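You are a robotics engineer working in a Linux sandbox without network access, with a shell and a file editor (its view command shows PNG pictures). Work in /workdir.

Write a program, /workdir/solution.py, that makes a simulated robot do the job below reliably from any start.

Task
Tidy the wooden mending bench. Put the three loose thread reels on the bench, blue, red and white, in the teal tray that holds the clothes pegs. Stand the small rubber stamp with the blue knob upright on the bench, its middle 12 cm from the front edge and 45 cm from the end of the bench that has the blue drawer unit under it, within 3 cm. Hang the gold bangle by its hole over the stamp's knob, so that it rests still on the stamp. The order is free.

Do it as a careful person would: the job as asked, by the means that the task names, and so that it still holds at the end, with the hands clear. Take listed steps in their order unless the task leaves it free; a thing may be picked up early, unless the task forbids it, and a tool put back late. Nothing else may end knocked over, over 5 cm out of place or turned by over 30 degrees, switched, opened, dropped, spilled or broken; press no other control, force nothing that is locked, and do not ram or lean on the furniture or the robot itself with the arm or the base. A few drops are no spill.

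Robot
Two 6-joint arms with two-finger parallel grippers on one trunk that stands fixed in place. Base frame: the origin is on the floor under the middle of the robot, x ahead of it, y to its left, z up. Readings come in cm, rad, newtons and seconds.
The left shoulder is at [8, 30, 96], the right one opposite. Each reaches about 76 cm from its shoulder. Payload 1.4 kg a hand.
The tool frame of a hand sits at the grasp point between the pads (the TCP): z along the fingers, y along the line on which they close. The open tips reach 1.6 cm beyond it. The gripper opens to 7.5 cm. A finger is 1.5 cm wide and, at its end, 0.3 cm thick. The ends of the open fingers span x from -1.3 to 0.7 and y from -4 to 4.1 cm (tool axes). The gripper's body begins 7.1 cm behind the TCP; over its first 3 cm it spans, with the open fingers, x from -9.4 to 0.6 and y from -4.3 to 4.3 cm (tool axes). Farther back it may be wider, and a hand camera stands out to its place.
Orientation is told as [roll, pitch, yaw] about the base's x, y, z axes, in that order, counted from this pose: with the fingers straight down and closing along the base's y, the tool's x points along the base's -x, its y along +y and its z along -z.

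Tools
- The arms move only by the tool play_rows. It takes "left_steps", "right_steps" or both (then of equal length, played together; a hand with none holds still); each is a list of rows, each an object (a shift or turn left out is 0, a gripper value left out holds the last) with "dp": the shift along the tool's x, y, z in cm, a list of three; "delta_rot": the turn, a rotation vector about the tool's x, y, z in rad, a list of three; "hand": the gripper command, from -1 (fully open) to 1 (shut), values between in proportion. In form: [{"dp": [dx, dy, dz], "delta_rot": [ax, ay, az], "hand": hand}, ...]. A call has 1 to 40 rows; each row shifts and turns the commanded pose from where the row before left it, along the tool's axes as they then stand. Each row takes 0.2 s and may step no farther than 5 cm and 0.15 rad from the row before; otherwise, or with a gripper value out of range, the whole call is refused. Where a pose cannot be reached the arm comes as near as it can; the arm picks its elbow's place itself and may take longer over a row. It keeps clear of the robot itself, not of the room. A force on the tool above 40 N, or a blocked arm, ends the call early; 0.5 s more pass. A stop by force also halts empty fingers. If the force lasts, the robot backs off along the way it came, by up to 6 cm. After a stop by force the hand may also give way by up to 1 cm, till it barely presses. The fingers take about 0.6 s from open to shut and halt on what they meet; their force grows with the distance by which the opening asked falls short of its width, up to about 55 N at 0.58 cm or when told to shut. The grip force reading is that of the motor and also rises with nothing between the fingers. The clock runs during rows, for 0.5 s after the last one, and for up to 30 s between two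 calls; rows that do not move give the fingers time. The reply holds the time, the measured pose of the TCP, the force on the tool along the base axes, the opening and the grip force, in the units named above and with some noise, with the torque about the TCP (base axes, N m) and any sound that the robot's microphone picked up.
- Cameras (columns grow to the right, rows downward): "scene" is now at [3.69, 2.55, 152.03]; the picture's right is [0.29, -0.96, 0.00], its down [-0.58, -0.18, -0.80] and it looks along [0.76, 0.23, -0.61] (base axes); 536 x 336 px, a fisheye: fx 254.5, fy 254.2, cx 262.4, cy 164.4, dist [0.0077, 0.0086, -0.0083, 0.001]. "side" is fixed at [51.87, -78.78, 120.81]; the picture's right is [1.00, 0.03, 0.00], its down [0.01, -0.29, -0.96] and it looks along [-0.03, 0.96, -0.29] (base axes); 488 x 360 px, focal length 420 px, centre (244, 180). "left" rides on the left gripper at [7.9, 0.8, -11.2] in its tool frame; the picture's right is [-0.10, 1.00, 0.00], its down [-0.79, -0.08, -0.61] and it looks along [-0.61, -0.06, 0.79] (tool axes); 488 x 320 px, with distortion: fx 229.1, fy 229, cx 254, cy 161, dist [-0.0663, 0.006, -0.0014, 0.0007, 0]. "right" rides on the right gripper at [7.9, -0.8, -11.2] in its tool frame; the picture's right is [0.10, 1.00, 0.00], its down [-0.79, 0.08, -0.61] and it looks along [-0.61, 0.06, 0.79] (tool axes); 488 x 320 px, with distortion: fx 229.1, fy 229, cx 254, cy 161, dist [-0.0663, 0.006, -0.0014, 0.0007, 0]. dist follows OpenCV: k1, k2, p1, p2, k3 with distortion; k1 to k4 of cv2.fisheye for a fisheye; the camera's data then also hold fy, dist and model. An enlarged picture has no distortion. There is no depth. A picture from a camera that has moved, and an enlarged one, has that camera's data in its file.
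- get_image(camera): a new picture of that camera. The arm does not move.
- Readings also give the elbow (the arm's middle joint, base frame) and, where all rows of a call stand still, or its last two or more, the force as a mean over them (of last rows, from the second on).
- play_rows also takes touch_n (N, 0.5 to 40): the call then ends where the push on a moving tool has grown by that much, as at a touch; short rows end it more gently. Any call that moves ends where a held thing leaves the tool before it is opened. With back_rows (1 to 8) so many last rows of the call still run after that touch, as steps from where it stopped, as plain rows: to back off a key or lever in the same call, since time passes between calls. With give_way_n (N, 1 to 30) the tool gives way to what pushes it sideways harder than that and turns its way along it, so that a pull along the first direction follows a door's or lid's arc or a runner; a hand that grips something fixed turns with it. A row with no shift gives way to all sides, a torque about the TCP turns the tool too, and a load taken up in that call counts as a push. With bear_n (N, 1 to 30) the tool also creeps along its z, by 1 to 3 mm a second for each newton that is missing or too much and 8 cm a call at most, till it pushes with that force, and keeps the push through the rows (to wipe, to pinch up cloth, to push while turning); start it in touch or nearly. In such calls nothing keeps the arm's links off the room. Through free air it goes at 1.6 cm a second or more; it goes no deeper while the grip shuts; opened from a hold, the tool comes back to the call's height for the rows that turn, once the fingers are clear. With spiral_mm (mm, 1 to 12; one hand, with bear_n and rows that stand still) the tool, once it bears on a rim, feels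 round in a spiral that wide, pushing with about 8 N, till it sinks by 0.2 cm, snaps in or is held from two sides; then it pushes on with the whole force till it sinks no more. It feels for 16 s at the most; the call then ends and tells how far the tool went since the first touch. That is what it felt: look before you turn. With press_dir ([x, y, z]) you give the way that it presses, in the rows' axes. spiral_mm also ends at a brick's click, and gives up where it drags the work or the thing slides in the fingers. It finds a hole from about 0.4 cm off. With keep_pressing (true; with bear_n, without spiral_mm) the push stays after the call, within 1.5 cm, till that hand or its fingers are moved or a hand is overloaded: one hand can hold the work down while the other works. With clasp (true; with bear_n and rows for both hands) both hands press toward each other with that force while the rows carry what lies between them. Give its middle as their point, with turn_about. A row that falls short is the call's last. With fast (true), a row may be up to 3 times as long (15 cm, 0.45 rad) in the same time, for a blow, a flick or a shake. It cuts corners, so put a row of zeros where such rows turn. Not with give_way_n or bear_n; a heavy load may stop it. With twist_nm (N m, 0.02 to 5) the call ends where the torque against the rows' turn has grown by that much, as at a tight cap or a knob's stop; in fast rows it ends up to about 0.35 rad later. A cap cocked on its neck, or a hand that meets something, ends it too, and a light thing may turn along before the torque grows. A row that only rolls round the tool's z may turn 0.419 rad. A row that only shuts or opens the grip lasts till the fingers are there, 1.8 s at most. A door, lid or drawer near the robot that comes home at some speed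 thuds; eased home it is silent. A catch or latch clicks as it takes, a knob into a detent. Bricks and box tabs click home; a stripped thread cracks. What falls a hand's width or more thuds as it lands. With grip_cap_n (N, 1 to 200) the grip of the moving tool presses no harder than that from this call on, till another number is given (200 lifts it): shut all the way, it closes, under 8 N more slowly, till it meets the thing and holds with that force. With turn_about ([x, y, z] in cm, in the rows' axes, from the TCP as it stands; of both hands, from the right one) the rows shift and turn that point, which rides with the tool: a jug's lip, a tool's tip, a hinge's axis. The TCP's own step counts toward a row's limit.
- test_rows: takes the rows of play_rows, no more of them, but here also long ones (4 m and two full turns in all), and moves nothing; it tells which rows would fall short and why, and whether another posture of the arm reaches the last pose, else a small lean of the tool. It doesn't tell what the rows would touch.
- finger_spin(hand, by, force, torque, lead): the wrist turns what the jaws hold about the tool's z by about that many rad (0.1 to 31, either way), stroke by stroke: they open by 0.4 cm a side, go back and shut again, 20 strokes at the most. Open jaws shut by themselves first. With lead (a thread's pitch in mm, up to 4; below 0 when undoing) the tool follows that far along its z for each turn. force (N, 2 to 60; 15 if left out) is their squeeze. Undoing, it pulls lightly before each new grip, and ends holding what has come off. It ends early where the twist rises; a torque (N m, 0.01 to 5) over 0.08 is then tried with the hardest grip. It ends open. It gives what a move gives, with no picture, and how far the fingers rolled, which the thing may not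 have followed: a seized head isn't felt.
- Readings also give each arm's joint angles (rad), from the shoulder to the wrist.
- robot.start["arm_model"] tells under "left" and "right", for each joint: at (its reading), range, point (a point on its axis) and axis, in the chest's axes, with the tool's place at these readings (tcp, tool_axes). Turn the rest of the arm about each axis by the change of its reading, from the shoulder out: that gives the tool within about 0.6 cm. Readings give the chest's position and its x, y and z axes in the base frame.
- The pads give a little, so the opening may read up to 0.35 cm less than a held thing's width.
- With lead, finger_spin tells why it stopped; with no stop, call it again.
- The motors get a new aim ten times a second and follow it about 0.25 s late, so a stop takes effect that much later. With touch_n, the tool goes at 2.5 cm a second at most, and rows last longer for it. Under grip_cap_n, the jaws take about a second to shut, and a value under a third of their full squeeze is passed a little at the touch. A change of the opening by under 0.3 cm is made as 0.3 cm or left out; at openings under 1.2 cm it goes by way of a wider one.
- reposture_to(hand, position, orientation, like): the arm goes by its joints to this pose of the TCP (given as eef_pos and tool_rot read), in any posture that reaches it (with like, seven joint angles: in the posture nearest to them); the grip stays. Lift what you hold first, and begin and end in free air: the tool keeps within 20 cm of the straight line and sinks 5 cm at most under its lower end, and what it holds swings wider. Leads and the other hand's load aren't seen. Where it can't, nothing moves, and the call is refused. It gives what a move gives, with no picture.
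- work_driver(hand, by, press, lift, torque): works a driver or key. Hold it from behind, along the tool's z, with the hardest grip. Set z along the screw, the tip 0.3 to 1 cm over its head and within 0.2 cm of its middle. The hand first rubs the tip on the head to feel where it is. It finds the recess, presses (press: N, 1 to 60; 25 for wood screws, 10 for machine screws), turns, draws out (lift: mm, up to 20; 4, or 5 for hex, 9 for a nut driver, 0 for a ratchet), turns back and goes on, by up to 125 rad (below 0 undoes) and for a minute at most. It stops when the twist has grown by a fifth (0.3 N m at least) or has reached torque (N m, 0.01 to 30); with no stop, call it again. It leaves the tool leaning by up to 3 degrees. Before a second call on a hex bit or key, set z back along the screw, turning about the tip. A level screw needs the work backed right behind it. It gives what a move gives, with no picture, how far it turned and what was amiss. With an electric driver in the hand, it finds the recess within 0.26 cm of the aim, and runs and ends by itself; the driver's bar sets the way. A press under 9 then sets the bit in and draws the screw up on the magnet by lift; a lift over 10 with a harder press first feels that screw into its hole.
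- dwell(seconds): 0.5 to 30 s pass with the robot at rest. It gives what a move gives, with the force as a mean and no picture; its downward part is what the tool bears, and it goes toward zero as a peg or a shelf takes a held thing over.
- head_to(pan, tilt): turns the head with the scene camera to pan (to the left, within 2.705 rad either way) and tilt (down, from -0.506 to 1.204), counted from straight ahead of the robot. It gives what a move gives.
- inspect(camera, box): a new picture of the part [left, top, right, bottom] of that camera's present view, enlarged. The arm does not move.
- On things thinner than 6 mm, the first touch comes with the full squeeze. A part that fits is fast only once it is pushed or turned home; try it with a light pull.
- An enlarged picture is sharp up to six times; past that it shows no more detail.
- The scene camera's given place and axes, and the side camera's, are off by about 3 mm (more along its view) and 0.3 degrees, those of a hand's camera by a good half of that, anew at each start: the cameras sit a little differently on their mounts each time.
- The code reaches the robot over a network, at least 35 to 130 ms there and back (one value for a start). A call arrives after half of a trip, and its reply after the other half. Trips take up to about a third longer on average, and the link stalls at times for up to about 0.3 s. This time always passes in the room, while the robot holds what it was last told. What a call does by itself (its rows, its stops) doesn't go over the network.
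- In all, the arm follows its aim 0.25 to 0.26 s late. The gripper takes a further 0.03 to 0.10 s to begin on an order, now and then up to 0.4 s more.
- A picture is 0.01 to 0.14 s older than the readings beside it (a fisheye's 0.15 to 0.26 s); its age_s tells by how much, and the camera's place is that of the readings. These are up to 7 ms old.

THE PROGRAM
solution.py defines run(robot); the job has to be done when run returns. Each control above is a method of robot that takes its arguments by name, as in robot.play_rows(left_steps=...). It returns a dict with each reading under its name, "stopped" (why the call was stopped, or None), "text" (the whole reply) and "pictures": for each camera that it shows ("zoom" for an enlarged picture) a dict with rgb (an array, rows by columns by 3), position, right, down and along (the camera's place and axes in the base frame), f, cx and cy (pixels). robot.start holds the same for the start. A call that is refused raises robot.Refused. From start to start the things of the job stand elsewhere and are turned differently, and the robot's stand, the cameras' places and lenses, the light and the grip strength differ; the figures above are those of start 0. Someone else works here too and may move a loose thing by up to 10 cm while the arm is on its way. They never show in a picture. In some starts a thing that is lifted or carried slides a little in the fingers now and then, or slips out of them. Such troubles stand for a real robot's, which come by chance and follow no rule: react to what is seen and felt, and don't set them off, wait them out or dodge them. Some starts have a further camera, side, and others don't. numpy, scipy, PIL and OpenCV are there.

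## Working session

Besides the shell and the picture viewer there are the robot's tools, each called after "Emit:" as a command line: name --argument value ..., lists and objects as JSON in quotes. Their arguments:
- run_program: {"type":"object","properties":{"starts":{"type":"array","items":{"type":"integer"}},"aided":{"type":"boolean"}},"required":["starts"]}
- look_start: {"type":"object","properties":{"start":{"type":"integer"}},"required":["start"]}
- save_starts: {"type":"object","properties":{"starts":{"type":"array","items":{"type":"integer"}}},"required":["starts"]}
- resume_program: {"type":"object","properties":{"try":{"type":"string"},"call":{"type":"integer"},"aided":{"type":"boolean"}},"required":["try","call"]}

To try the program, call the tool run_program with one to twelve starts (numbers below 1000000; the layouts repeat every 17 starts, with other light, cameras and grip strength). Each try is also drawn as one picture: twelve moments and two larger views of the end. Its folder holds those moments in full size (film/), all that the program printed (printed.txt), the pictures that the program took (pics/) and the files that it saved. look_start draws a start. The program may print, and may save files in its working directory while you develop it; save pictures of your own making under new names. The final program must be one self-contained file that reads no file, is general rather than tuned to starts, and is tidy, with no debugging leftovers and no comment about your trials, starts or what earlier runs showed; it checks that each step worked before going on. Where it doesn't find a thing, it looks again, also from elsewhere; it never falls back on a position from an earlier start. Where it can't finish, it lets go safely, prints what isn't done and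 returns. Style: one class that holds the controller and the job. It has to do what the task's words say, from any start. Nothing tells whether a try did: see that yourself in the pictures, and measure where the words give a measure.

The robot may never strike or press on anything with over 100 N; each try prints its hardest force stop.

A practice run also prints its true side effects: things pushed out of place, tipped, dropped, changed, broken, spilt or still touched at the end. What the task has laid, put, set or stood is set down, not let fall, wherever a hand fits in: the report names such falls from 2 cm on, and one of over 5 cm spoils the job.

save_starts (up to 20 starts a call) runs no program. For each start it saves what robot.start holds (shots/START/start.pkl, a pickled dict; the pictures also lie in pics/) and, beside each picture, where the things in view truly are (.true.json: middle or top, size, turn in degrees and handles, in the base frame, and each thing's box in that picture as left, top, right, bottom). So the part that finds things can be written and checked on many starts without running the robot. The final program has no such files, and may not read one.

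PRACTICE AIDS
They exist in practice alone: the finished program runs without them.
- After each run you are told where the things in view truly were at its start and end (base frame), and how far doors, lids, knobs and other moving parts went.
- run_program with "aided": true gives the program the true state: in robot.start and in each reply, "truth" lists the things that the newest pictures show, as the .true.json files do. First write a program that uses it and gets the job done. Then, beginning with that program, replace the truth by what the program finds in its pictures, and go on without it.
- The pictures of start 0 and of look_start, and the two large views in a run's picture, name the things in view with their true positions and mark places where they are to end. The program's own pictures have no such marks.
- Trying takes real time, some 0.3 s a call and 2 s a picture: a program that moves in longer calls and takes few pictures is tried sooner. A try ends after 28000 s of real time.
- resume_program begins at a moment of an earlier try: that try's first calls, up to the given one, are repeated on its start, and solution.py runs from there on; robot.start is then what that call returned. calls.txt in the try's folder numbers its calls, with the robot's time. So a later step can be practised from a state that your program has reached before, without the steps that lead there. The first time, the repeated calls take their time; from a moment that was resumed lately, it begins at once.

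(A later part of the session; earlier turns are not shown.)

```bash
cd /workdir && sed -n 1,420p job.py
```

```text
"""Tidy the mending bench: reels into the peg tray, the stamp to its place, the bangle over the stamp's knob.

The scene camera finds the bench edges and the things by fitting their outlines. The hand cameras fit the same
outlines from close by, which tells where a hand truly is and how a thing sits in it. Lengths are in cm.
"""
from contextlib import suppress
from types import SimpleNamespace as Record

import cv2
import numpy as np
from scipy.spatial.transform import Rotation

BENCH = 86.0                    # height of the bench top
BENCH_FACE = 3.3                # its thickness
FROM_FRONT, FROM_END = 12.0, 45.0
PEG_TOP, RIM = BENCH + 1.4, BENCH + 4.0         # heights in the tray
BLOCK_TOP = BENCH + 2.5         # the stamp's block, on which the bangle comes to rest
RING_RADIUS, RING_TUBE = 3.1, 0.5
TRAVEL_HEIGHT = BENCH + 11.5    # an empty hand clears everything at this height
FOUND = 0.4                     # least score of an outline that counts as the thing
MOST_ERROR = 3.8                # a hand is never farther than this from where it is read
TRIES = 6                       # for each thing
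ROUNDS = 40                     # steps in all
UP = np.array([0.0, 0.0, 1.0])
SIDE = {'left': 1, 'right': -1}
REELS = ('blue reel', 'red reel', 'white reel')


class Setback(Exception):
    """A step did not work out; the job looks again and goes on from what it sees."""


def turn(vector):
    return Rotation.from_rotvec(vector).as_matrix()


def turn_of(matrix):
    return Rotation.from_matrix(matrix).as_rotvec()


def unit(v):
    return v / (np.linalg.norm(v, axis=-1, keepdims=True) + 1e-9)


def turn_between(a, b):
    """The shortest rotation vector that takes the direction a to b."""
    axis = np.cross(a, b)
    return unit(axis) * np.arctan2(np.linalg.norm(axis), a @ b)


def flat(v):
    return v * [1, 1, 0]


def apart(a, b):
    return np.linalg.norm(flat(a - b), axis=-1)


def heading(v):
    return np.arctan2(v[1], v[0])


def wrap(angle, period=2 * np.pi):
    return (angle + period / 2) % period - period / 2


def ramp(x, zero, one):
    return np.clip((x - zero) / (one - zero), 0, 1)


def lattice(*axes):
    return np.stack(np.meshgrid(*axes, indexing='ij'), -1).reshape(-1, len(axes)).astype(float)


def span(half, step):
    return np.arange(-round(half / step), round(half / step) + 1) * step


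def tool_axes(yaw, pitch, roll=0.0):
    """Fingers down, pitched forward, rolled about the level forward line and turned about the vertical."""
    return turn(yaw * UP) @ turn([roll, 0, 0]) @ turn([0, -pitch, 0]) @ np.diag([-1.0, 1, -1])


def blend(start, end, share):
    return start[0] + share * (end[0] - start[0]), start[1] @ turn(share * turn_of(start[1].T @ end[1]))


def between(start, end, step):
    """Evenly spaced poses that lead from start to end."""
    length, angle = np.linalg.norm(end[0] - start[0]), np.linalg.norm(turn_of(start[1].T @ end[1]))
    count = int(np.ceil(max(1, length / step, angle / 0.09)))
    return [blend(start, end, i / count) for i in range(1, count + 1)]


def rounded(half_x, half_y, *levels):
    """Corners of a convex solid: arcs of each (radius, height) about a rectangle's corners."""
    a = (np.arange(24) + 0.5) * np.pi / 12
    c, s = np.cos(a), np.sin(a)
    return np.vstack([np.c_[half_x * np.sign(c) + r * c, half_y * np.sign(s) + r * s, 0 * a + z] for r, z in levels])


def reel_parts(colour):
    foot = [('hole', rounded(0, 0, (0.38, -2))), ('white', rounded(0, 0, (1.33, -2), (1.33, -1.72)))]
    head = [(kind, corners * [1, 1, -1]) for kind, corners in foot[::-1]]
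    return foot + [(colour, rounded(0, 0, (1.2, -1.72), (1.2, 1.72)))] + head


# What the cameras see: coloured convex parts about each thing's middle, from the foot up.
PARTS = {
    **{name: reel_parts(name.split()[0]) for name in REELS},
    'stamp': [('dark', np.vstack([rounded(2.6, 0.95, (0.1, -3.8)),
                                  rounded(2.78, 1.12, (0.2, -3.4), (0.2, -1.45), (0.05, -1.3))])),
              ('blue', rounded(0, 0, (1.1, -1.3), (0.8, 0.33))),
              ('blue', rounded(0, 0, (0.8, 0.33), (1.54, 2.33), (1.39, 3.58), (0.2, 3.8)))],
    'tray': [('teal', rounded(8.6, 5.1, (1.2, -2), (1.4, -1.7), (1.4, 1.4))),
             ('teal', rounded(8.6, 5.1, (1.75, 1.4), (1.75, 1.75)))],
}
# What the hands keep clear of: prisms as (half x, half y, corner radius, half wall or 0 if solid, bottom, top).
SOLIDS = {
    **{name: [(0, 0, 1.35, 0, -2, 2)] for name in REELS},
    'stamp': [(2.8, 1.15, 0.2, 0, -3.8, -1.3), (0, 0, 1.55, 0, -1.3, 3.8)],
    'bangle': [(0, 0, RING_RADIUS, RING_TUBE, -RING_TUBE, RING_TUBE)],
    'tray': [(8.6, 5.1, 1.35, 0.4, -2, 2), (8.6, 5.1, 1, 0, -2, -0.6)],
}
# A finger from its tip back: (tool z, its far edge in tool x, thickness).
FINGER = np.array([(1.6, -0.5, 0.3), (0, -1.7, 0.6), (-1, -2.6, 0.8), (-2, -3.6, 1.2), (-3, -4.7, 1.6),
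                   (-4, -6, 2.1), (-5, -9.4, 2.5), (-7, -9.4, 2.5)])


def finger_points(opening, side):
    return np.array([(x, side * (opening / 2 + y), z) for z, far, thick in FINGER
                     for x in np.linspace(far, 0.6, 4) for y in (0, thick)])


def tips_at(place, axes, opening, height):
    """The tool's place, shifted along its fingers so that their lowest point is at this height."""
    tips = np.vstack([finger_points(opening, 1), finger_points(opening, -1)]) @ axes.T + place
    return place + (height - tips[:, 2].min()) * axes[:, 2] / axes[2, 2]


def hand_points(opening):
    body = lattice([-9, -5, -1, 2.5], [-4.3, 0, 4.3], [-8, -11, -14])
    camera = lattice([4.5, 7, 10], [-2.2, 0, 2.2], [-13.3, -10.7])
    return np.vstack([finger_points(opening, 1), finger_points(opening, -1), body, camera])


def thing_points(name):
    return np.vstack([rounded(x, y, (r + wall, low), (r + wall, high)) for x, y, r, wall, low, high in SOLIDS[name]])


def surroundings(thing, margin):
    points = thing_points(thing.name) @ thing.axes.T
    return thing.place + points + margin * unit(points)


def distance_to(thing, points):
    local = (points - thing.place) @ thing.axes
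    gaps = []
    for half_x, half_y, radius, wall, low, high in SOLIDS[thing.name]:
        out = np.linalg.norm(np.maximum(np.abs(local[..., :2]) - [half_x, half_y], 0), axis=-1) - radius
        out = np.abs(out) - wall if wall else out
        over = np.maximum(low - local[..., 2], local[..., 2] - high)
        gaps.append(np.hypot(np.maximum(out, 0), np.maximum(over, 0)) + np.minimum(np.maximum(out, over), 0))
    return np.min(gaps, 0)


def half_height(name, axes):
    return -(thing_points(name) @ axes.T)[:, 2].min()


def nested(a, b):
    """Whether one thing is in or round the other: a reel in the tray, or the stamp in the bangle."""
    if a.name == 'tray' or b.name == 'tray':
        axes = a.axes if a.name == 'tray' else b.axes
        return bool((np.abs((a.place - b.place) @ axes)[:2] < [10.2, 6.8]).all())
    return {a.name, b.name} == {'stamp', 'bangle'} and apart(a.place, b.place) < RING_RADIUS - RING_TUBE


def upright(thing):
    return abs(thing.axes[2, 2]) > 0.75


def settling(axes, stand=False):
    """The least turn that makes a thing stand or lie level; with stand, that sets it on its foot."""
    along = axes[:, 2]
    rest = UP if stand else np.sign(along[2]) * UP if abs(along[2]) > 0.75 else unit(flat(along))
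    return turn(turn_between(along, rest))


def camera_of(picture):
    return Record(position=np.array(picture['position'], float), model=picture.get('model'), dist=picture.get('dist'),
                  axes=np.array([picture['right'], picture['down'], picture['along']], float).T,
                  focal=np.array([picture['f'], picture.get('fy', picture['f'])]),
                  centre=np.array([picture['cx'], picture['cy']]), size=np.array(picture['rgb'].shape[1::-1]))


def view_of(picture):
    """A picture's camera with maps of how well each pixel fits each colour, judged against the bench's wood."""
    view = camera_of(picture)
    view.rgb = cv2.GaussianBlur(picture['rgb'].astype(np.float32), (0, 0), 0.8)
    log = np.log(view.rgb + 8)
    tone = np.dstack([log[..., 0] - log[..., 1], log[..., 2] - log[..., 1], log.mean(2)])
    few = tone[::4, ::4].reshape(-1, 3)
    woody = few[(np.abs(few[:, 0] - 0.15) < 0.3) & (np.abs(few[:, 1] + 0.38) < 0.24) & (few[:, 2] > 4.2)]
    wood = np.array([0.15, -0.28, 5.05])
    for width in (0.25, 0.1, 0.06, 0.06):
        near = woody[np.abs(woody[:, :2] - wood[:2]).max(1) < width]
        if len(near) > 50:
            wood = np.median(near, 0)
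    red, blue, light = np.moveaxis(tone - wood.astype(np.float32), 2, 0)
    view.light = np.ascontiguousarray(light)
    view.free = np.ones_like(view.light)
    view.maps = {
        'wood': ramp(abs(blue), 0.12, 0.05) * ramp(abs(red), 0.2, 0.1),
        'white': (ramp(blue, 0.05, 0.15) * ramp(blue, 0.46, 0.36) * ramp(abs(red + 0.13), 0.3, 0.17)
                  * ramp(light, -1.3, -0.8)),
        'red': ramp(red, 0.1, 0.35) * ramp(blue, 0, 0.1),
        'blue': ramp(blue, 0.38, 0.52),
        'dark': (ramp(light, -0.5, -0.95) * ramp(abs(red + 0.1), 0.45, 0.3) * ramp(blue, -0.02, 0.08)
                 * (1 - ramp(blue, 0.38, 0.52) * ramp(light, -1.3, -1))),
        'gold': (np.maximum(ramp(blue, -0.04, -0.14), ramp(light, -0.35, -0.85) * ramp(blue, 0.16, 0.06))
                 * ramp(blue, -0.65, -0.5)),
        'hole': ramp(light - cv2.blur(view.light, (21, 21)), 0, -0.3),
        'yellow': ramp(blue, -0.3, -0.55),
        'teal': ramp(red, -0.27, -0.5) * ramp(blue, 0.52, 0.42) * ramp(blue, 0.05, 0.13)}
    view.maps['grey'] = view.maps['dark'] * (1 - view.maps['blue']) * (1 - view.maps['red'])
    return view


def project(view, points):
    local = (points - view.position) @ view.axes
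    xy = local[..., :2] / np.maximum(local[..., 2:], 1.0)
    if view.model == 'fisheye':
        r = np.linalg.norm(xy, axis=-1, keepdims=True) + 1e-9
        angle = np.arctan(r)
        xy = xy * angle * np.polyval([*view.dist[::-1], 1], angle ** 2) / r
    elif view.model:
        xy = xy * (1 + view.dist[0] * np.minimum((xy ** 2).sum(-1, keepdims=True), 2))
    return xy * view.focal + view.centre


def sample(image, pixels):
    where = (pixels.reshape(-1, pixels.shape[-2], 2) - 0.5).astype(np.float32)
    return cv2.remap(image, where, None, cv2.INTER_LINEAR).reshape(pixels.shape[:-1] + image.shape[2:])


def hide(view, points):
    """Mark the part of the picture that these points cover as telling nothing."""
    hull = cv2.convexHull(np.clip(project(view, points), -5000, 5000).astype(np.int32))
    cv2.fillConvexPoly(view.free, hull, 0)
    cv2.polylines(view.free, [hull], True, 0, 7)


def without(view, colour=None, things=()):
    """The view with everything of this colour, and these things, marked as telling nothing."""
    view = Record(**{**vars(view), 'free': view.free.copy()})
    if colour:
        view.free *= 1 - cv2.dilate(view.maps[colour], np.ones((5, 5)))
    for thing in things:
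        if thing.name == 'bangle':
            tube = [(RING_RADIUS + RING_TUBE * np.cos(a), RING_TUBE * np.sin(a)) for a in np.arange(6) * np.pi / 3]
            ring = rounded(0, 0, *tube).reshape(6, -1, 3) @ thing.axes.T + thing.place
            for k in range(ring.shape[1]):
                hide(view, ring[:, [k - 1, k]].reshape(-1, 3))
        else:
            hide(view, surroundings(thing, 0.1))
    return view


def hide_near_walls(view, tray):
    eye = (view.position - tray.place) @ tray.axes
    for axis, inner in enumerate((9.6, 6.1)):
        if abs(eye[axis]) > inner:
            wall = lattice([-10.4, 10.4], [-6.9, 6.9], [-2, 1.8])
            wall[:, axis] = np.sign(eye[axis]) * np.maximum(wall[:, axis], inner)
            hide(view, wall @ tray.axes.T + tray.place)


def outline(view, name, place, axes):
    """Points on a thing's visible edges, their outward normals in the picture and the colour just inside each."""
    eye = (view.position - place) @ axes
    if name == 'bangle':
        a = np.arange(48) * np.pi / 24
        spoke = np.c_[np.cos(a), np.sin(a), 0 * a]
        out = unit(np.cross(eye - RING_RADIUS * spoke, np.cross(UP, spoke)))
        out = np.vstack([out, -out])
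        points = (RING_RADIUS * np.vstack([spoke, spoke]) + RING_TUBE * out) @ axes.T + place
        return points, unit(project(view, points + 0.01 * out @ axes.T) - project(view, points)), np.full(96, 'gold')
    parts = PARTS[name][::1 if eye[2] > 0 else -1]
    scale = view.focal[0] / np.linalg.norm(eye)
    hulls = []
    for _, corners in parts:
        corners = corners @ axes.T + place
        pixels = project(view, corners)
        order = cv2.convexHull(pixels.astype(np.float32), returnPoints=False)[:, 0]
        sides = np.roll(pixels[order], -1, 0) - pixels[order]
        hulls.append((corners[order], pixels[order], unit(sides[:, ::-1] * [1, -1]), np.hypot(*sides.T)))
    found = []
    for k, (corners, _, normals, lengths) in enumerate(hulls):
        ends = np.r_[0, np.cumsum(lengths)]
        along = np.linspace(0, ends[-1], int(np.clip(ends[-1] / (0.22 * scale), 8, 120)), endpoint=False)
        j = np.searchsorted(ends, along, 'right') - 1
        points = corners[j] + (np.roll(corners, -1, 0) - corners)[j] * ((along - ends[j]) / lengths[j])[:, None]
        beyond = project(view, points) + 0.04 * scale * normals[j]
        seen = np.ones(len(j), bool)
        for other, (_, rim, facing, _) in enumerate(hulls):
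            if other > k or (other < k and parts[other][0] == parts[k][0]):
                seen &= (beyond @ facing.T - (rim * facing).sum(1)).max(1) > 0
        found.append((points[seen], normals[j][seen], np.full(seen.sum(), parts[k][0])))
    return tuple(np.concatenate(column) for column in zip(*found))


def contrast(view, pixels, normals, colours, reach):
    """How much more each edge point shows its colour on the inner side than on the outer."""
    result = np.zeros(pixels.shape[:-1], np.float32)
    for colour in set(colours):
        own = colours == colour
        at, step = pixels[..., own, :], normals[own] * reach
        result[..., own] = sample(view.maps[colour], at - step) - sample(view.maps[colour], at + step)
    return result * sample(view.free, pixels)


def scan(view, name, place, axes, shifts, reach):
    """The score and pose of the best of these shifts of a thing."""
    points, normals, colours = outline(view, name, place, axes)
    scale = view.focal[0] / np.linalg.norm(view.position - place)
    pixels = project(view, points[::2] + shifts[:, None])
    scores = contrast(view, pixels, normals[::2], colours[::2], max(reach * scale, 2)).mean(1)
    return scores.max(), place + shifts[scores.argmax()], axes


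def refine(view, name, place, axes, slack, frame=np.eye(3)):
    """Snap a thing's outline to the picture. slack: about how far it may shift and turn on each axis of the frame."""
    slack, total, steps = np.array(slack, float), np.zeros(6), np.linspace(-2, 2, 41)
    for width in (0.3, 0.3, 0.22, 0.22, 0.15, 0.15, 0.1, 0.1, 0.1):
        points, normals, colours = outline(view, name, place, axes)
        scale = view.focal[0] / np.linalg.norm(view.position - place)
        pixels = project(view, points)
        offsets = steps * max(width * scale, 1.2)
        line = pixels + offsets[:, None, None] * normals
        jump = np.linalg.norm(sample(view.rgb, line + normals) - sample(view.rgb, line - normals), axis=-1)
        jump /= sample(view.rgb, line).mean((0, 2)) + 20
        agree = np.clip(contrast(view, line, normals, colours, max(0.13 * scale, 2)), 0, 1)
        edge = jump / (jump + 0.15) * (0.15 + 0.85 * agree) * sample(view.free, line)
        best = (edge * np.exp(-0.5 * steps[:, None] ** 2)).argmax(0)
        weight, miss = edge[best, np.arange(len(best))], offsets[best] / scale
        motions = [*frame.T, *(np.cross(axis, points - place) for axis in frame.T)]
        slope = np.stack([((project(view, points + 0.01 * m) - pixels) * normals).sum(1) for m in motions], 1)
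        slope *= 100 / scale
        change = np.zeros(6)
        for _ in range(4):
            weighted = slope.T * weight / (1 + ((miss - slope @ change) / (0.5 * width)) ** 2) / 0.08 ** 2
            change = np.linalg.solve(weighted @ slope + np.diag(slack ** -2), weighted @ miss - total / slack ** 2)
        total += change
        place, axes = place + frame @ change[:3], turn(frame @ change[3:]) @ axes
    free = sample(view.free, pixels)
    score = (weight * np.exp(-0.5 * (miss / max(0.1, 1.2 / scale)) ** 2)).sum() / max(free.sum(), 0.45 * len(free))
    if name in REELS:
        axis, eye = axes[:, 2], view.position - place
        thread = project(view, place + 1.2 * unit(eye - axis * (eye @ axis)) + span(1, 0.25)[:, None] * axis)
        shown, colours = sample(view.free, thread), ('white', 'grey') if name == 'white reel' else name.split()[:1]
        fill = sum(sample(view.maps[colour], thread) for colour in colours)
        score *= ramp((fill * shown).sum() / max(shown.sum(), 2), 0, 0.4)
    return Record(name=name, place=place, axes=axes, score=score)


def best_fit(view, name, poses, shifts, slack, reach=0.2, frame=np.eye(3)):
    scans = sorted((scan(view, name, *pose, shifts, reach) for pose in poses), key=lambda found: -found[0])
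    fits = [refine(view, name, place, axes, slack, frame) for _, place, axes in scans[:5]]
    return max(fits, key=lambda fit: fit.score)


def peg_colours(view, points):
    pixels = project(view, points)
    return np.stack([sample(view.maps[colour], pixels) for colour in ('red', 'blue', 'yellow')], -1)


def match_pegs(view, points, colours):
    """The shift of the points at which the view shows these peg colours best, and how alike they then are."""
    shift = np.zeros(3)
    for half, step in ((3.0, 0.6), (0.6, 0.2), (0.2, 0.1)):
        shifts = shift + lattice(*[span(half, step)] * 3)
        free = sample(view.free, project(view, points + shifts[:, None]))[..., None]
        seen = peg_colours(view, points + shifts[:, None])
        alike = 2 * (free * seen * colours).sum((1, 2)) / ((free * (seen ** 2 + colours ** 2)).sum((1, 2)) + 20)
        best = np.argmax(alike - 0.012 * (shifts ** 2).sum(1))
        shift = shifts[best]
    return shift, alike[best]


def bench_edge(view, start, outward, half_length):
    """A point on the edge of the bench top near start, and the direction from it into the bench."""
    along, across = np.cross(UP, outward), span(5, 0.1)
    found = []
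    for way in (turn(angle * UP) for angle in span(0.12, 0.006)):
        pixels = project(view, start + across[:, None, None] * (way @ outward)
                         + span(half_length, 0.5)[:, None] * (way @ along))
        wood = (sample(view.maps['wood'], pixels) * ramp(sample(view.light, pixels), -0.7, -0.3)).mean(1)
        drop = wood[:-6] - wood[6:]
        found.append((drop.max(), start + across[drop.argmax() + 3] * (way @ outward), -way @ outward))
    drop, point, inward = max(found, key=lambda edge: edge[0])
    if drop < 0.3:
        raise Setback('an edge of the bench is not in sight')
    face = max((point - view.position) @ inward, 0) * BENCH_FACE / (view.position[2] - BENCH)
    return point + face * inward, inward        # where the side face shows, the wood seems to reach farther out


class BenchJob:
    def __init__(self, robot):
        self.robot, self.reading = robot, robot.start
        self.arms = {hand: self.arm_of(hand) for hand in SIDE}
        self.aim = {hand: self.read_pose(hand) for hand in SIDE}            # the commanded poses
        self.error = {hand: (np.zeros(3), np.eye(3)) for hand in SIDE}      # true tool pose in the one that is read
        self.sighted = set()                                                # hands whose error has been measured
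        self.held = {}                                                      # hand: thing, posed in the tool frame
        self.things = {}                                                    # name: thing that is not in a hand
        self.first_seen = {}                                                # name: its place then, and that view
        self.tries = dict.fromkeys(SOLIDS, 0)
        self.failed_grips = []
        self.head = self.scene = self.overview = self.inward = self.goal = self.pegs = None
```

```bash
cd /workdir && sed -n 420,830p job.py
```

```text
        self.head = self.scene = self.overview = self.inward = self.goal = self.pegs = None

    # ------------------------------------------------------------------ arms

    def arm_of(self, hand):
        """The arm's six joints in the base frame, with a first guess at how far friction makes each one lag."""
        model = {key: np.array(value, float) for key, value in self.reading['arm_model'][hand].items()}
        chest, origin = np.array(self.reading['chest axes']), np.array(self.reading['chest position'])
        used = np.any(model['axis'], axis=1)
        return Record(used=used, zero=model['at'][used], limits=model['range'][used],
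                      points=model['point'][used] @ chest + origin, spins=unit(model['axis'][used]) @ chest,
                      tip=model['tcp'] @ chest + origin, axes=(model['tool_axes'] @ chest).T,
                      friction=np.array([2, 10, 6, 6, 4, 1]) / 1000)

    def joints(self, hand):
        return np.array(self.reading[hand + '_joint angles'])[self.arms[hand].used]

    def kinematics(self, hand, joints):
        """For each row of joint angles: the tool's place, its turn, and how each joint moves it (turns times 20)."""
        arm = self.arms[hand]
        spin, shift, lines = Rotation.identity(len(joints)), 0, []
        for angles, zero, point, way in zip(joints.T, arm.zero, arm.points, arm.spins):
            lines.append((spin.apply(way), spin.apply(point) + shift))
            spin = spin * Rotation.from_rotvec(np.outer(angles - zero, way))
            shift = lines[-1][1] - spin.apply(point)
        tip = spin.apply(arm.tip) + shift
        return tip, spin, np.stack([np.c_[np.cross(way, tip - point), 20 * way] for way, point in lines], 1)

    def read_pose(self, hand, reading=None):
        reading = reading or self.reading
        axes = Rotation.from_euler('xyz', reading[hand + '_tool_rot']).as_matrix() @ np.diag([-1.0, 1, -1])
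        return np.array(reading[hand + '_eef_pos'], float), axes

    def pose(self, hand):
        (place, axes), (shift, twist) = self.read_pose(hand), self.error[hand]
        return place + axes @ shift, axes @ twist

    def as_read(self, hand, place, axes):
        shift, twist = self.error[hand]
        return place - axes @ twist.T @ shift, axes @ twist.T

    def opening(self, hand):
        return self.reading[hand + '_grip_width']

    @staticmethod
    def bearing(hand, place):
        return heading(place - [6, 30 * SIDE[hand], 0])

    @staticmethod
    def reach(hand, place):
        return apart(place, np.array([6, 30 * SIDE[hand], 0]))

    def reachable(self, hand, poses):
        """For each pose, whether the arm gets there with its elbow bent and no joint at a limit."""
        arm = self.arms[hand]
        places, axes = map(np.array, zip(*(self.as_read(hand, *pose) for pose in poses)))
        wanted = Rotation.from_matrix(axes @ arm.axes.T)
        joints = np.tile([0, 0.5, 1.5, 0.5, 1.57, 0], (len(places), 1))
        joints[:, 0] = arm.spins[0, 2] * heading((places - arm.points[0]).T)
        for _ in range(25):
            tip, spin, slope = self.kinematics(hand, joints)
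            miss = np.c_[places - tip, 20 * (wanted * spin.inv()).as_rotvec()]
            step = np.linalg.solve(slope @ slope.transpose(0, 2, 1) + 2 * np.eye(6), slope @ miss[..., None])[..., 0]
            joints = np.clip(joints + np.clip(step, -0.4, 0.4), arm.limits[:, 0] + 0.08, arm.limits[:, 1] - 0.08)
        return (np.linalg.norm(miss, axis=1) < 0.15) & (joints[:, 2] > 0.66) & (joints[:, 2] < 2.6)

    def joint_steps(self, hand, place, axes):
        """How far each joint is from a nearby pose, and how the joints move the tool."""
        now, now_axes = self.read_pose(hand)
        slope = self.kinematics(hand, self.joints(hand)[None])[2][0]
        miss = np.r_[place - now, 20 * turn_of(axes @ now_axes.T)]
        return np.linalg.solve(slope @ slope.T + 2 * np.eye(6), slope @ miss), slope

    def play(self, hand, aims, step):
        """Lead the commanded pose through these aims, and ease it into the last."""
        poses = [self.aim[hand]]
        for aim in aims:
            poses += between(poses[-1], aim, step)
        poses[-1:] = [blend(poses[-2], poses[-1], share) for share in (0.55, 0.85, 0.97, 1)]
        for first in range(0, len(poses) - 1, 40):
            part = poses[first:first + 41]
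            rows = [{'dp': (a[1].T @ (b[0] - a[0])).tolist(), 'delta_rot': turn_of(a[1].T @ b[1]).tolist()}
                    for a, b in zip(part, part[1:])]
            self.reading = self.robot.play_rows(**{hand + '_steps': rows})
            self.aim[hand] = self.read_pose(hand) if self.reading['stopped'] else part[-1]
            if hand in self.held and self.opening(hand) < self.held[hand].width - 0.5:
                raise Setback(f'the {self.held.pop(hand).name} has left the hand')
            if self.reading['stopped']:
                raise Setback(self.reading['stopped'])

    def move(self, hand, place, axes, tolerance=0.3, step=1.5, corrections=2):
        """A short straight move that makes up for the friction of the soft joints. Tells whether it got there."""
        arm, (place, axes) = self.arms[hand], self.as_read(hand, place, axes)
        for _ in range(1 + corrections):
            now, now_axes = self.read_pose(hand)
            if np.abs(place - now).max() < tolerance and np.linalg.norm(turn_of(axes.T @ now_axes)) < 0.03:
                return True
            need, slope = self.joint_steps(hand, place, axes)
            lag, before = self.joint_steps(hand, *self.aim[hand])[0], self.joints(hand)
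            lead = np.sign(need) * np.clip(lag * np.sign(need), arm.friction, 0.025)
            lead = np.where(abs(need) < 0.002, lag / 2, lead) @ slope
            self.play(hand, [(place + lead[:3], turn(lead[3:] / 20) @ axes)], step)
            lag, moved = self.joint_steps(hand, *self.aim[hand])[0], self.joints(hand) - before
            arm.friction += 0.3 * (abs(moved) > 0.008) * (np.clip(lag * np.sign(moved), 0, 0.02) - arm.friction)
        return np.abs(place - self.read_pose(hand)[0]).max() < tolerance + 0.4

    def set_opening(self, hand, opening, force=20):
        rows = [{'hand': 1 - opening / 3.75}]
        self.reading = self.robot.play_rows(**{hand + '_steps': rows}, grip_cap_n=force)

    def clearance(self, poses, points, but=()):
        """The least gap between these tool-frame points and the things on the bench, for each pose."""
        places, axes = map(np.array, zip(*poses))
        cloud = points @ axes.transpose(0, 2, 1) + places[:, None]
        gaps = [distance_to(thing, cloud).min(1) for name, thing in self.things.items() if name not in but]
        heights = cloud[..., 2] - BENCH + 1.5 * (points[:, 2] > -1.5)      # only the tips may skim the bench
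        return np.min(gaps + [heights.min(1)], 0)

    def travel(self, hand, place, axes):
        """Go to a pose by the lowest of a few routes that is within reach and clears the things."""
        start, load = self.pose(hand), self.held.get(hand)
        points = hand_points(self.opening(hand))
        if load:
            points = np.vstack([points, thing_points(load.name) @ load.axes.T + load.place])
        enough = min(2.0, self.clearance([start, (place, axes)], points).min() - 0.1)
        best, wide_turn = None, load and np.linalg.norm(turn_of(start[1].T @ axes)) > 1.7
        for height in np.arange(BENCH + 4 if load else TRAVEL_HEIGHT, TRAVEL_HEIGHT + 7, 1.5):
            for back in (0, 4, 9):
                route = [(p + UP * max(height - p[2], 0) - back * turn(self.bearing(hand, p) * UP)[:, 0], r)
                         for p, r in (start, (place, axes))] + [(place, axes)]
                poses = [pose for a, b in zip([start] + route, route) for pose in between(a, b, 1.5)]
                gap = self.clearance(poses, points).min()
                tests = route[:2] + (between(*route[:2], 9)[::3] if wide_turn else [])
                if (best is None or gap > best[0]) and self.reachable(hand, tests).all():
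                    best = gap, route
                if best and best[0] >= enough:
                    return self.play(hand, [self.as_read(hand, *pose) for pose in best[1]], 2.5 if load else 3.5)
        if best is None or best[0] < min(0.3, enough):
            raise Setback('no free way for the hand')
        return self.play(hand, [self.as_read(hand, *pose) for pose in best[1]], 2.0)

    def park(self, hand):
        """Take the hand up and out of the scene camera's view of the things."""
        spot = np.array([25.0, 44 * SIDE[hand], BENCH + 19]), tool_axes(0.5 * SIDE[hand], 0.3)
        place, axes = self.pose(hand)
        if np.linalg.norm(place - spot[0]) > 5:
            way = turn(self.bearing(hand, place) * UP)[:, 0]
            spare = np.clip(self.reach(hand, place) - 48, 0, 6)
            lowest = (hand_points(self.opening(hand)) @ axes.T + place)[:, 2].min()
            above = place + UP * max(TRAVEL_HEIGHT - 0.5 - lowest, 0) - spare * way
            self.play(hand, [self.as_read(hand, above, axes), self.as_read(hand, *spot)], 3.5)

    # ------------------------------------------------------------------ scene camera

    def zoom(self, name, camera, points):
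        """An enlarged view that takes in these points."""
        pixels = project(camera, points)
        half = np.maximum(np.ptp(pixels, axis=0) / 2, 45)
        middle = (pixels.min(0) + pixels.max(0)) / 2
        half = np.minimum(half, camera.size / 2)
        middle = np.clip(middle, half, camera.size - half)
        box = [int(edge) for edge in (*(middle - half), *(middle + half))]
        return view_of(self.robot.inspect(camera=name, box=box)['pictures']['zoom'])

    def turn_head(self, pan, tilt):
        if self.head is None or self.head.gaze != (pan, tilt):
            self.robot.head_to(pan=pan, tilt=tilt)
            self.reading = self.robot.dwell(seconds=0.5)
            self.head = view_of(self.robot.get_image(camera='scene')['pictures']['scene'])
            self.head.gaze = pan, tilt

    def scene_view(self, points):
        view = self.zoom('scene', self.head, points)
        ball = 5.5 * unit(lattice([-1, 0, 1], [-1, 0, 1], [-1, 0, 1]))
        for hand in SIDE:
            place, axes = self.pose(hand)
            for side in (1, -1):
                hide(view, finger_points(self.opening(hand) - 0.6, side) * [1, 1.15, 1] @ axes.T + place)
            hide(view, lattice([-9.5, 3], [-4.5, 4.5], [-7, -19]) @ axes.T + place)
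            hide(view, lattice([0, 10.5], [-2.5, 2.5], [-10, -14]) @ axes.T + place)
            hide(view, np.vstack([place - 19 * axes[:, 2] + ball, self.reading[hand + '_elbow'] + ball]))
        return view

    def measure_bench(self):
        """Find the front edge and the end that has the blue drawer unit under it, and from them the stamp's place."""
        xs, ys = np.arange(20, 80, 0.5), np.arange(-130, 130, 0.5)
        pixels = project(self.head, lattice(xs, ys, [BENCH]).reshape(len(xs), len(ys), 3))
        wood = (sample(self.head.maps['wood'], pixels) > 0.5) & (sample(self.head.light, pixels) > -0.45)
        wood = cv2.morphologyEx(wood.astype(np.uint8), cv2.MORPH_OPEN, np.ones((7, 7), np.uint8))
        count, labels, stats, _ = cv2.connectedComponentsWithStats(wood)
        if count < 2:
            raise Setback('the bench is not in sight')
        top = labels == 1 + stats[1:, cv2.CC_STAT_AREA].argmax()
        row = np.argmax(top.sum(1) > 0.5 * top.sum(1).max())
        ends = ys[np.flatnonzero(top[row:].sum(0) > 20)[[0, -1]]]
        drawers = (sample(self.head.maps['blue'], pixels)[:row] > 0.5).sum(0) * (ys > ends[0]) * (ys < ends[1])
        if drawers.sum() < 50:
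            raise Setback('the drawer unit is not in sight')
        side = 1 if np.average(ys, weights=drawers) > ends.mean() else -1
        corner = np.array([xs[row], ends[int(side > 0)], BENCH])
        view = self.scene_view(corner + lattice([-6, 32], [8 * side, -75 * side], [0]))
        front, self.inward = bench_edge(view, corner + [0, -40 * side, 0], -np.eye(3)[0], 28)
        along = side * np.cross(UP, self.inward)
        end, _ = bench_edge(view, corner + 14 * self.inward, along, 10)
        self.goal = front + FROM_FRONT * self.inward + ((end - front) @ along - FROM_END) * along

    def bench_points(self, depths, sides):
        """Points of the bench top, by depth from its front edge and by distance to the left of the stamp's place."""
        return self.goal + (lattice(depths, sides) - [FROM_FRONT, 0]) @ [self.inward, np.cross(UP, self.inward)]

    def search(self, view, name, lying, tiles):
        """The best fit of a thing within 4 cm of any of these points of the bench."""
        if name == 'tray':
            yaws, step = np.arange(0, np.pi, np.pi / 24), 1.0
        elif lying:
            yaws, step = np.arange(0, 2 * np.pi if name == 'stamp' else np.pi, np.pi / 10), 0.4
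        else:
            yaws, step = np.arange(0, np.pi, np.pi / 8) if name == 'stamp' else [0], 0.4
        attitudes = [turn(yaw * UP) @ turn([np.pi / 2 * lying, 0, 0]) for yaw in yaws]
        poses = [(tile + half_height(name, axes) * UP, axes) for axes in attitudes for tile in tiles]
        fit = best_fit(view, name, poses, lattice(span(4, step), span(4, step), [0]), [2, 2, 1e-3, 1e-3, 1e-3, 0.2],
                       0.7 * step)
        return self.track(view, fit)

    @staticmethod
    def track(view, thing):
        """The best fit of a thing near its last known pose."""
        yaws = {'tray': span(0.06, 0.03), 'stamp': span(0.25, 0.25)}.get(thing.name, [0])
        poses = [(thing.place, turn(yaw * UP) @ thing.axes) for yaw in yaws]
        return best_fit(view, thing.name, poses, lattice(span(1.5, 0.25), span(1.5, 0.25), [0]),
                        [2, 2, 1e-3, 1e-3, 1e-3, 0.15])

    def hung_bangle(self):
        """The best fit of the bangle round the stamp's knob, level on the block or tipped off it."""
        stamp = self.things['stamp']
        view = without(self.scene_view(surroundings(stamp, 4)), 'blue')
        foot, shifts = flat(stamp.place) + BENCH * UP, lattice(span(0.9, 0.3), span(0.9, 0.3), [0])
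        level = [refine(view, 'bangle', flat(foot) + (BLOCK_TOP + RING_TUBE) * UP + shift, np.eye(3),
                        [1, 1, 0.01, 0.003, 0.003, 1e-3]) for shift in shifts[::2]]
        lows = [turn(angle * UP)[:, 0] for angle in np.arange(12) * np.pi / 6]
        poses = [(foot + low + (RING_TUBE + 3 * tilt) * UP, turn(tilt * np.cross(UP, low)))
                 for low in lows for tilt in (0.45, 0.62)]
        tipped = best_fit(view, 'bangle', poses, shifts, [0.3, 0.3, 0.01, 0.01, 0.01, 1e-3])
        level = max(level, key=lambda fit: fit.score)
        fit = level if level.score > 0.85 * tipped.score else tipped
        fit.score *= 1.3                            # it stands out less from the dark block than from the wood
        return fit

    def lookalike(self, fit):
        """Whether a fit is only something alike, such as lay there already while the thing was elsewhere."""
        if fit.name not in self.first_seen:
            return not upright(fit) and fit.score < FOUND + 0.12
        place, view = self.first_seen[fit.name]
        return fit.name != 'tray' and apart(place, fit.place) > 3 and self.track(view, fit).score > 0.7 * fit.score

    def fits_of(self, name, thorough):
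        """Fits of a thing in the scene: where it was, and then near there or, if thorough, anywhere."""
        known, stamp = self.things.get(name), self.things.get('stamp')
        may_hang = name == 'bangle' and stamp is not None and upright(stamp)
        hung = may_hang and known and nested(known, stamp)
        if known:
            view = self.unhidden(self.scene, known)
            yield self.hung_bangle() if hung else self.track(view, known)
            shown = sample(view.free, project(view, outline(view, name, known.place, known.axes)[0])).mean()
            if shown < (0.3 if thorough else 0.6):
                return
        tiles = (self.bench_points(np.arange(3, 36, 8), np.arange(-44, 37, 8)) if thorough else
                 flat(known.place) + lattice(span(8, 8), span(8, 8), [BENCH]))
        others = [thing for other, thing in self.things.items() if other not in (name, 'tray')]
        view = without(self.scene, things=others)
        for lying in (False, True) if thorough and name in (*REELS, 'stamp') else (False,):
            for _ in range(3):
                fit = self.search(view, name, lying, tiles)
                if fit.score < FOUND or not self.lookalike(fit):
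                    yield fit
                    break
                view = without(view, things=[fit])
        if thorough and may_hang and not hung:
            yield self.hung_bangle()

    def survey(self, thorough=False):
        """Update what the scene camera shows of the things; returns the names of those that it has found."""
        self.scene = self.scene_view(self.bench_points([-2, 34], [-48, 36]))
        found = set()
        for name in ('tray', 'stamp', 'bangle', *REELS):
            known = self.things.get(name)
            fit = (thorough or known) and next((f for f in self.fits_of(name, thorough) if f.score >= FOUND), None)
            if fit:
                found.add(name)
                self.first_seen.setdefault(name, (fit.place, self.scene))
                if thorough or apart(fit.place, known.place) > 0.6 or fit.score > known.score - 0.03:
                    self.things[name] = fit
        return found

    def survey_fully(self):
        """Survey with the arms out of the way, from several head poses if something is missing."""
        for hand in SIDE:
            self.park(hand)
        found = set()
        for pan, tilt in ((0, 0.9), (0.3, 0.75), (-0.3, 1.0), (0, 0.9)):
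            self.turn_head(pan, tilt)
            try:
                if self.goal is None:
                    self.measure_bench()
            except Setback as setback:
                print(f'Setback: {setback}.')
                continue
            found |= self.survey(thorough=True)
            self.overview = self.scene
            if len(found) == len(SOLIDS):
                break
        if 'tray' in found and (self.pegs is None or apart(self.pegs.tray_place, self.things['tray'].place) > 1):
            self.map_pegs()
        return found

    def over_rim(self, eye, points):
        """Which of these points in the tray the eye sees over its rim."""
        tray = self.things['tray']
        at_rim = points + (eye - points) * (RIM - points[..., 2:]) / np.maximum(eye[2] - points[..., 2:], 0.1)
        return (np.abs((at_rim - tray.place) @ tray.axes)[..., :2] < [9.4, 5.9]).all(-1)

    def map_pegs(self):
        """Chart, in the tray's frame, the pegs' colours and how far from toppling a reel stands on them."""
        tray = self.things['tray']
        view = self.scene_view(thing_points('tray') @ tray.axes.T + tray.place)
        xs, ys = span(9, 0.15), span(5.4, 0.15)
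        grid = lattice(xs, ys, [0]).reshape(len(xs), len(ys), 3)
        level = flat(grid @ tray.axes.T + tray.place)
        top, side = level + (PEG_TOP - 0.35) * UP, level + (PEG_TOP - 1.15) * UP
        pegs = sample(view.maps['teal'], project(view, top)) < 0.5
        pegs &= (sample(view.maps['teal'], project(view, side)) < 0.5) | ~self.over_rim(view.position, side)
        margin = np.full(pegs.shape, np.inf)
        foot = lattice(span(1.2, 0.15), span(1.2, 0.15))
        for angle in np.arange(12) * np.pi / 6:
            out = np.where(np.hypot(*foot.T) < 1.25, foot @ [np.cos(angle), np.sin(angle)], -9).reshape(17, 17)
            reach = np.full(pegs.shape, -1.0)
            for limit in np.arange(0, 1.2, 0.1):
                reach[cv2.dilate(pegs.astype(np.uint8), (out >= limit).astype(np.uint8), borderValue=0) > 0] = limit
            margin = np.minimum(margin, reach)
        margin = cv2.GaussianBlur(margin, (0, 0), 2.5)
        inside = (np.abs(grid[..., 0]) < 6.4) & (np.abs(grid[..., 1]) < 3.9)
        marks = grid[::3, ::3].reshape(-1, 3) + (PEG_TOP - 0.5 - tray.place[2]) * UP
        self.pegs = Record(tray_place=tray.place, spots=grid[inside], margins=margin[inside], marks=marks,
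                           colours=peg_colours(view, marks @ tray.axes.T + tray.place))

    # ------------------------------------------------------------------ hand cameras

    def hand_view(self, hand, points):
        """An enlarged view from the hand, placed by what is known of the hand's error, with the fingers hidden."""
        camera = camera_of(self.robot.start['pictures'][hand])
        place, axes = self.pose(hand)

        def carry(view, old_place, old_axes):
            spin = axes @ old_axes.T
            view.position, view.axes = place + spin @ (view.position - old_place), spin @ view.axes

        carry(camera, *self.read_pose(hand, self.robot.start))
        view = self.zoom(hand, camera, points)
        carry(view, *self.read_pose(hand))
        for side in (1, -1):
            hide(view, finger_points(self.opening(hand), side) @ axes.T + place)
        return view

    def sightline_gaps(self, eye, thing):
        """Each other thing, with how near it comes to the lines from the eye to points all over this one."""
        targets = (0.8 * thing_points(thing.name)[::5]) @ thing.axes.T + thing.place
        lines = eye + np.linspace(0.1, 0.95, 18)[:, None, None] * (targets - eye)
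        others = [*self.things.values(), *map(self.load_in_room, self.held)]
        return [(other, distance_to(other, lines).min(0)) for other in others if other.name != thing.name]

    def unhidden(self, view, thing):
        """The view without whatever stands in front of this thing."""
        blocking = [other for other, gaps in self.sightline_gaps(view.position, thing)
                    if gaps.min() < 0.5 and (other.name == 'bangle' or not nested(other, thing))]
        view = without(view, 'blue' if thing.name == 'bangle' else None, blocking)
        if thing.name in REELS and 'tray' in self.things and nested(self.things['tray'], thing):
            hide_near_walls(view, self.things['tray'])
        return view

    def sight(self, hand, thing, margin, view=None):
        """Look at a resting thing from the hand, to learn where the hand truly is. Tells whether it was there."""
        view = self.unhidden(view or self.hand_view(hand, surroundings(thing, margin + 0.7)), thing)
        ray = unit(thing.place - view.position)
        across = unit(np.cross(ray, UP))
        shifts = lattice(span(margin, 0.2), span(margin, 0.2), span(0.7 * margin, 1.0))
        shifts = shifts @ [across, np.cross(ray, across), ray]
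        seen = best_fit(view, thing.name, [(thing.place, thing.axes)], shifts, [2] * 3 + [0.07] * 3)
        off = np.linalg.norm(seen.place - thing.place)
        if seen.score < FOUND - 0.1 + 0.04 * off or off > 1.3 * margin:
            return False
        return self.correct(hand, thing.place, seen.place, thing.axes[:, 2], seen.axes[:, 2])

    def sight_pegs(self, hand):
        """Look at the pegs from a hand that is over the tray, to learn where it truly is."""
        tray = self.things['tray']
        marks = self.pegs.marks @ tray.axes.T + tray.place
        reels = [self.things[name] for name in REELS if self.in_tray(name)] + [self.load_in_room(hand)]
        view = without(self.hand_view(hand, marks), things=reels)
        shown = self.over_rim(view.position, marks)
        if shown.mean() < 0.15:
            return
        shift, alike = match_pegs(view, marks[shown], self.pegs.colours[shown])
        below = flat(self.load_in_room(hand).place) + PEG_TOP * UP
        if alike < 0.45 or not self.correct(hand, below, below + shift, UP, UP):
            raise Setback('the pegs are not where they were')

    def correct(self, hand, known, seen, known_axis, seen_axis):
        """Change the hand's error so that a point and an axis that it has seen come to lie where they are known.

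        Tells whether such an error is credible.
        """
```

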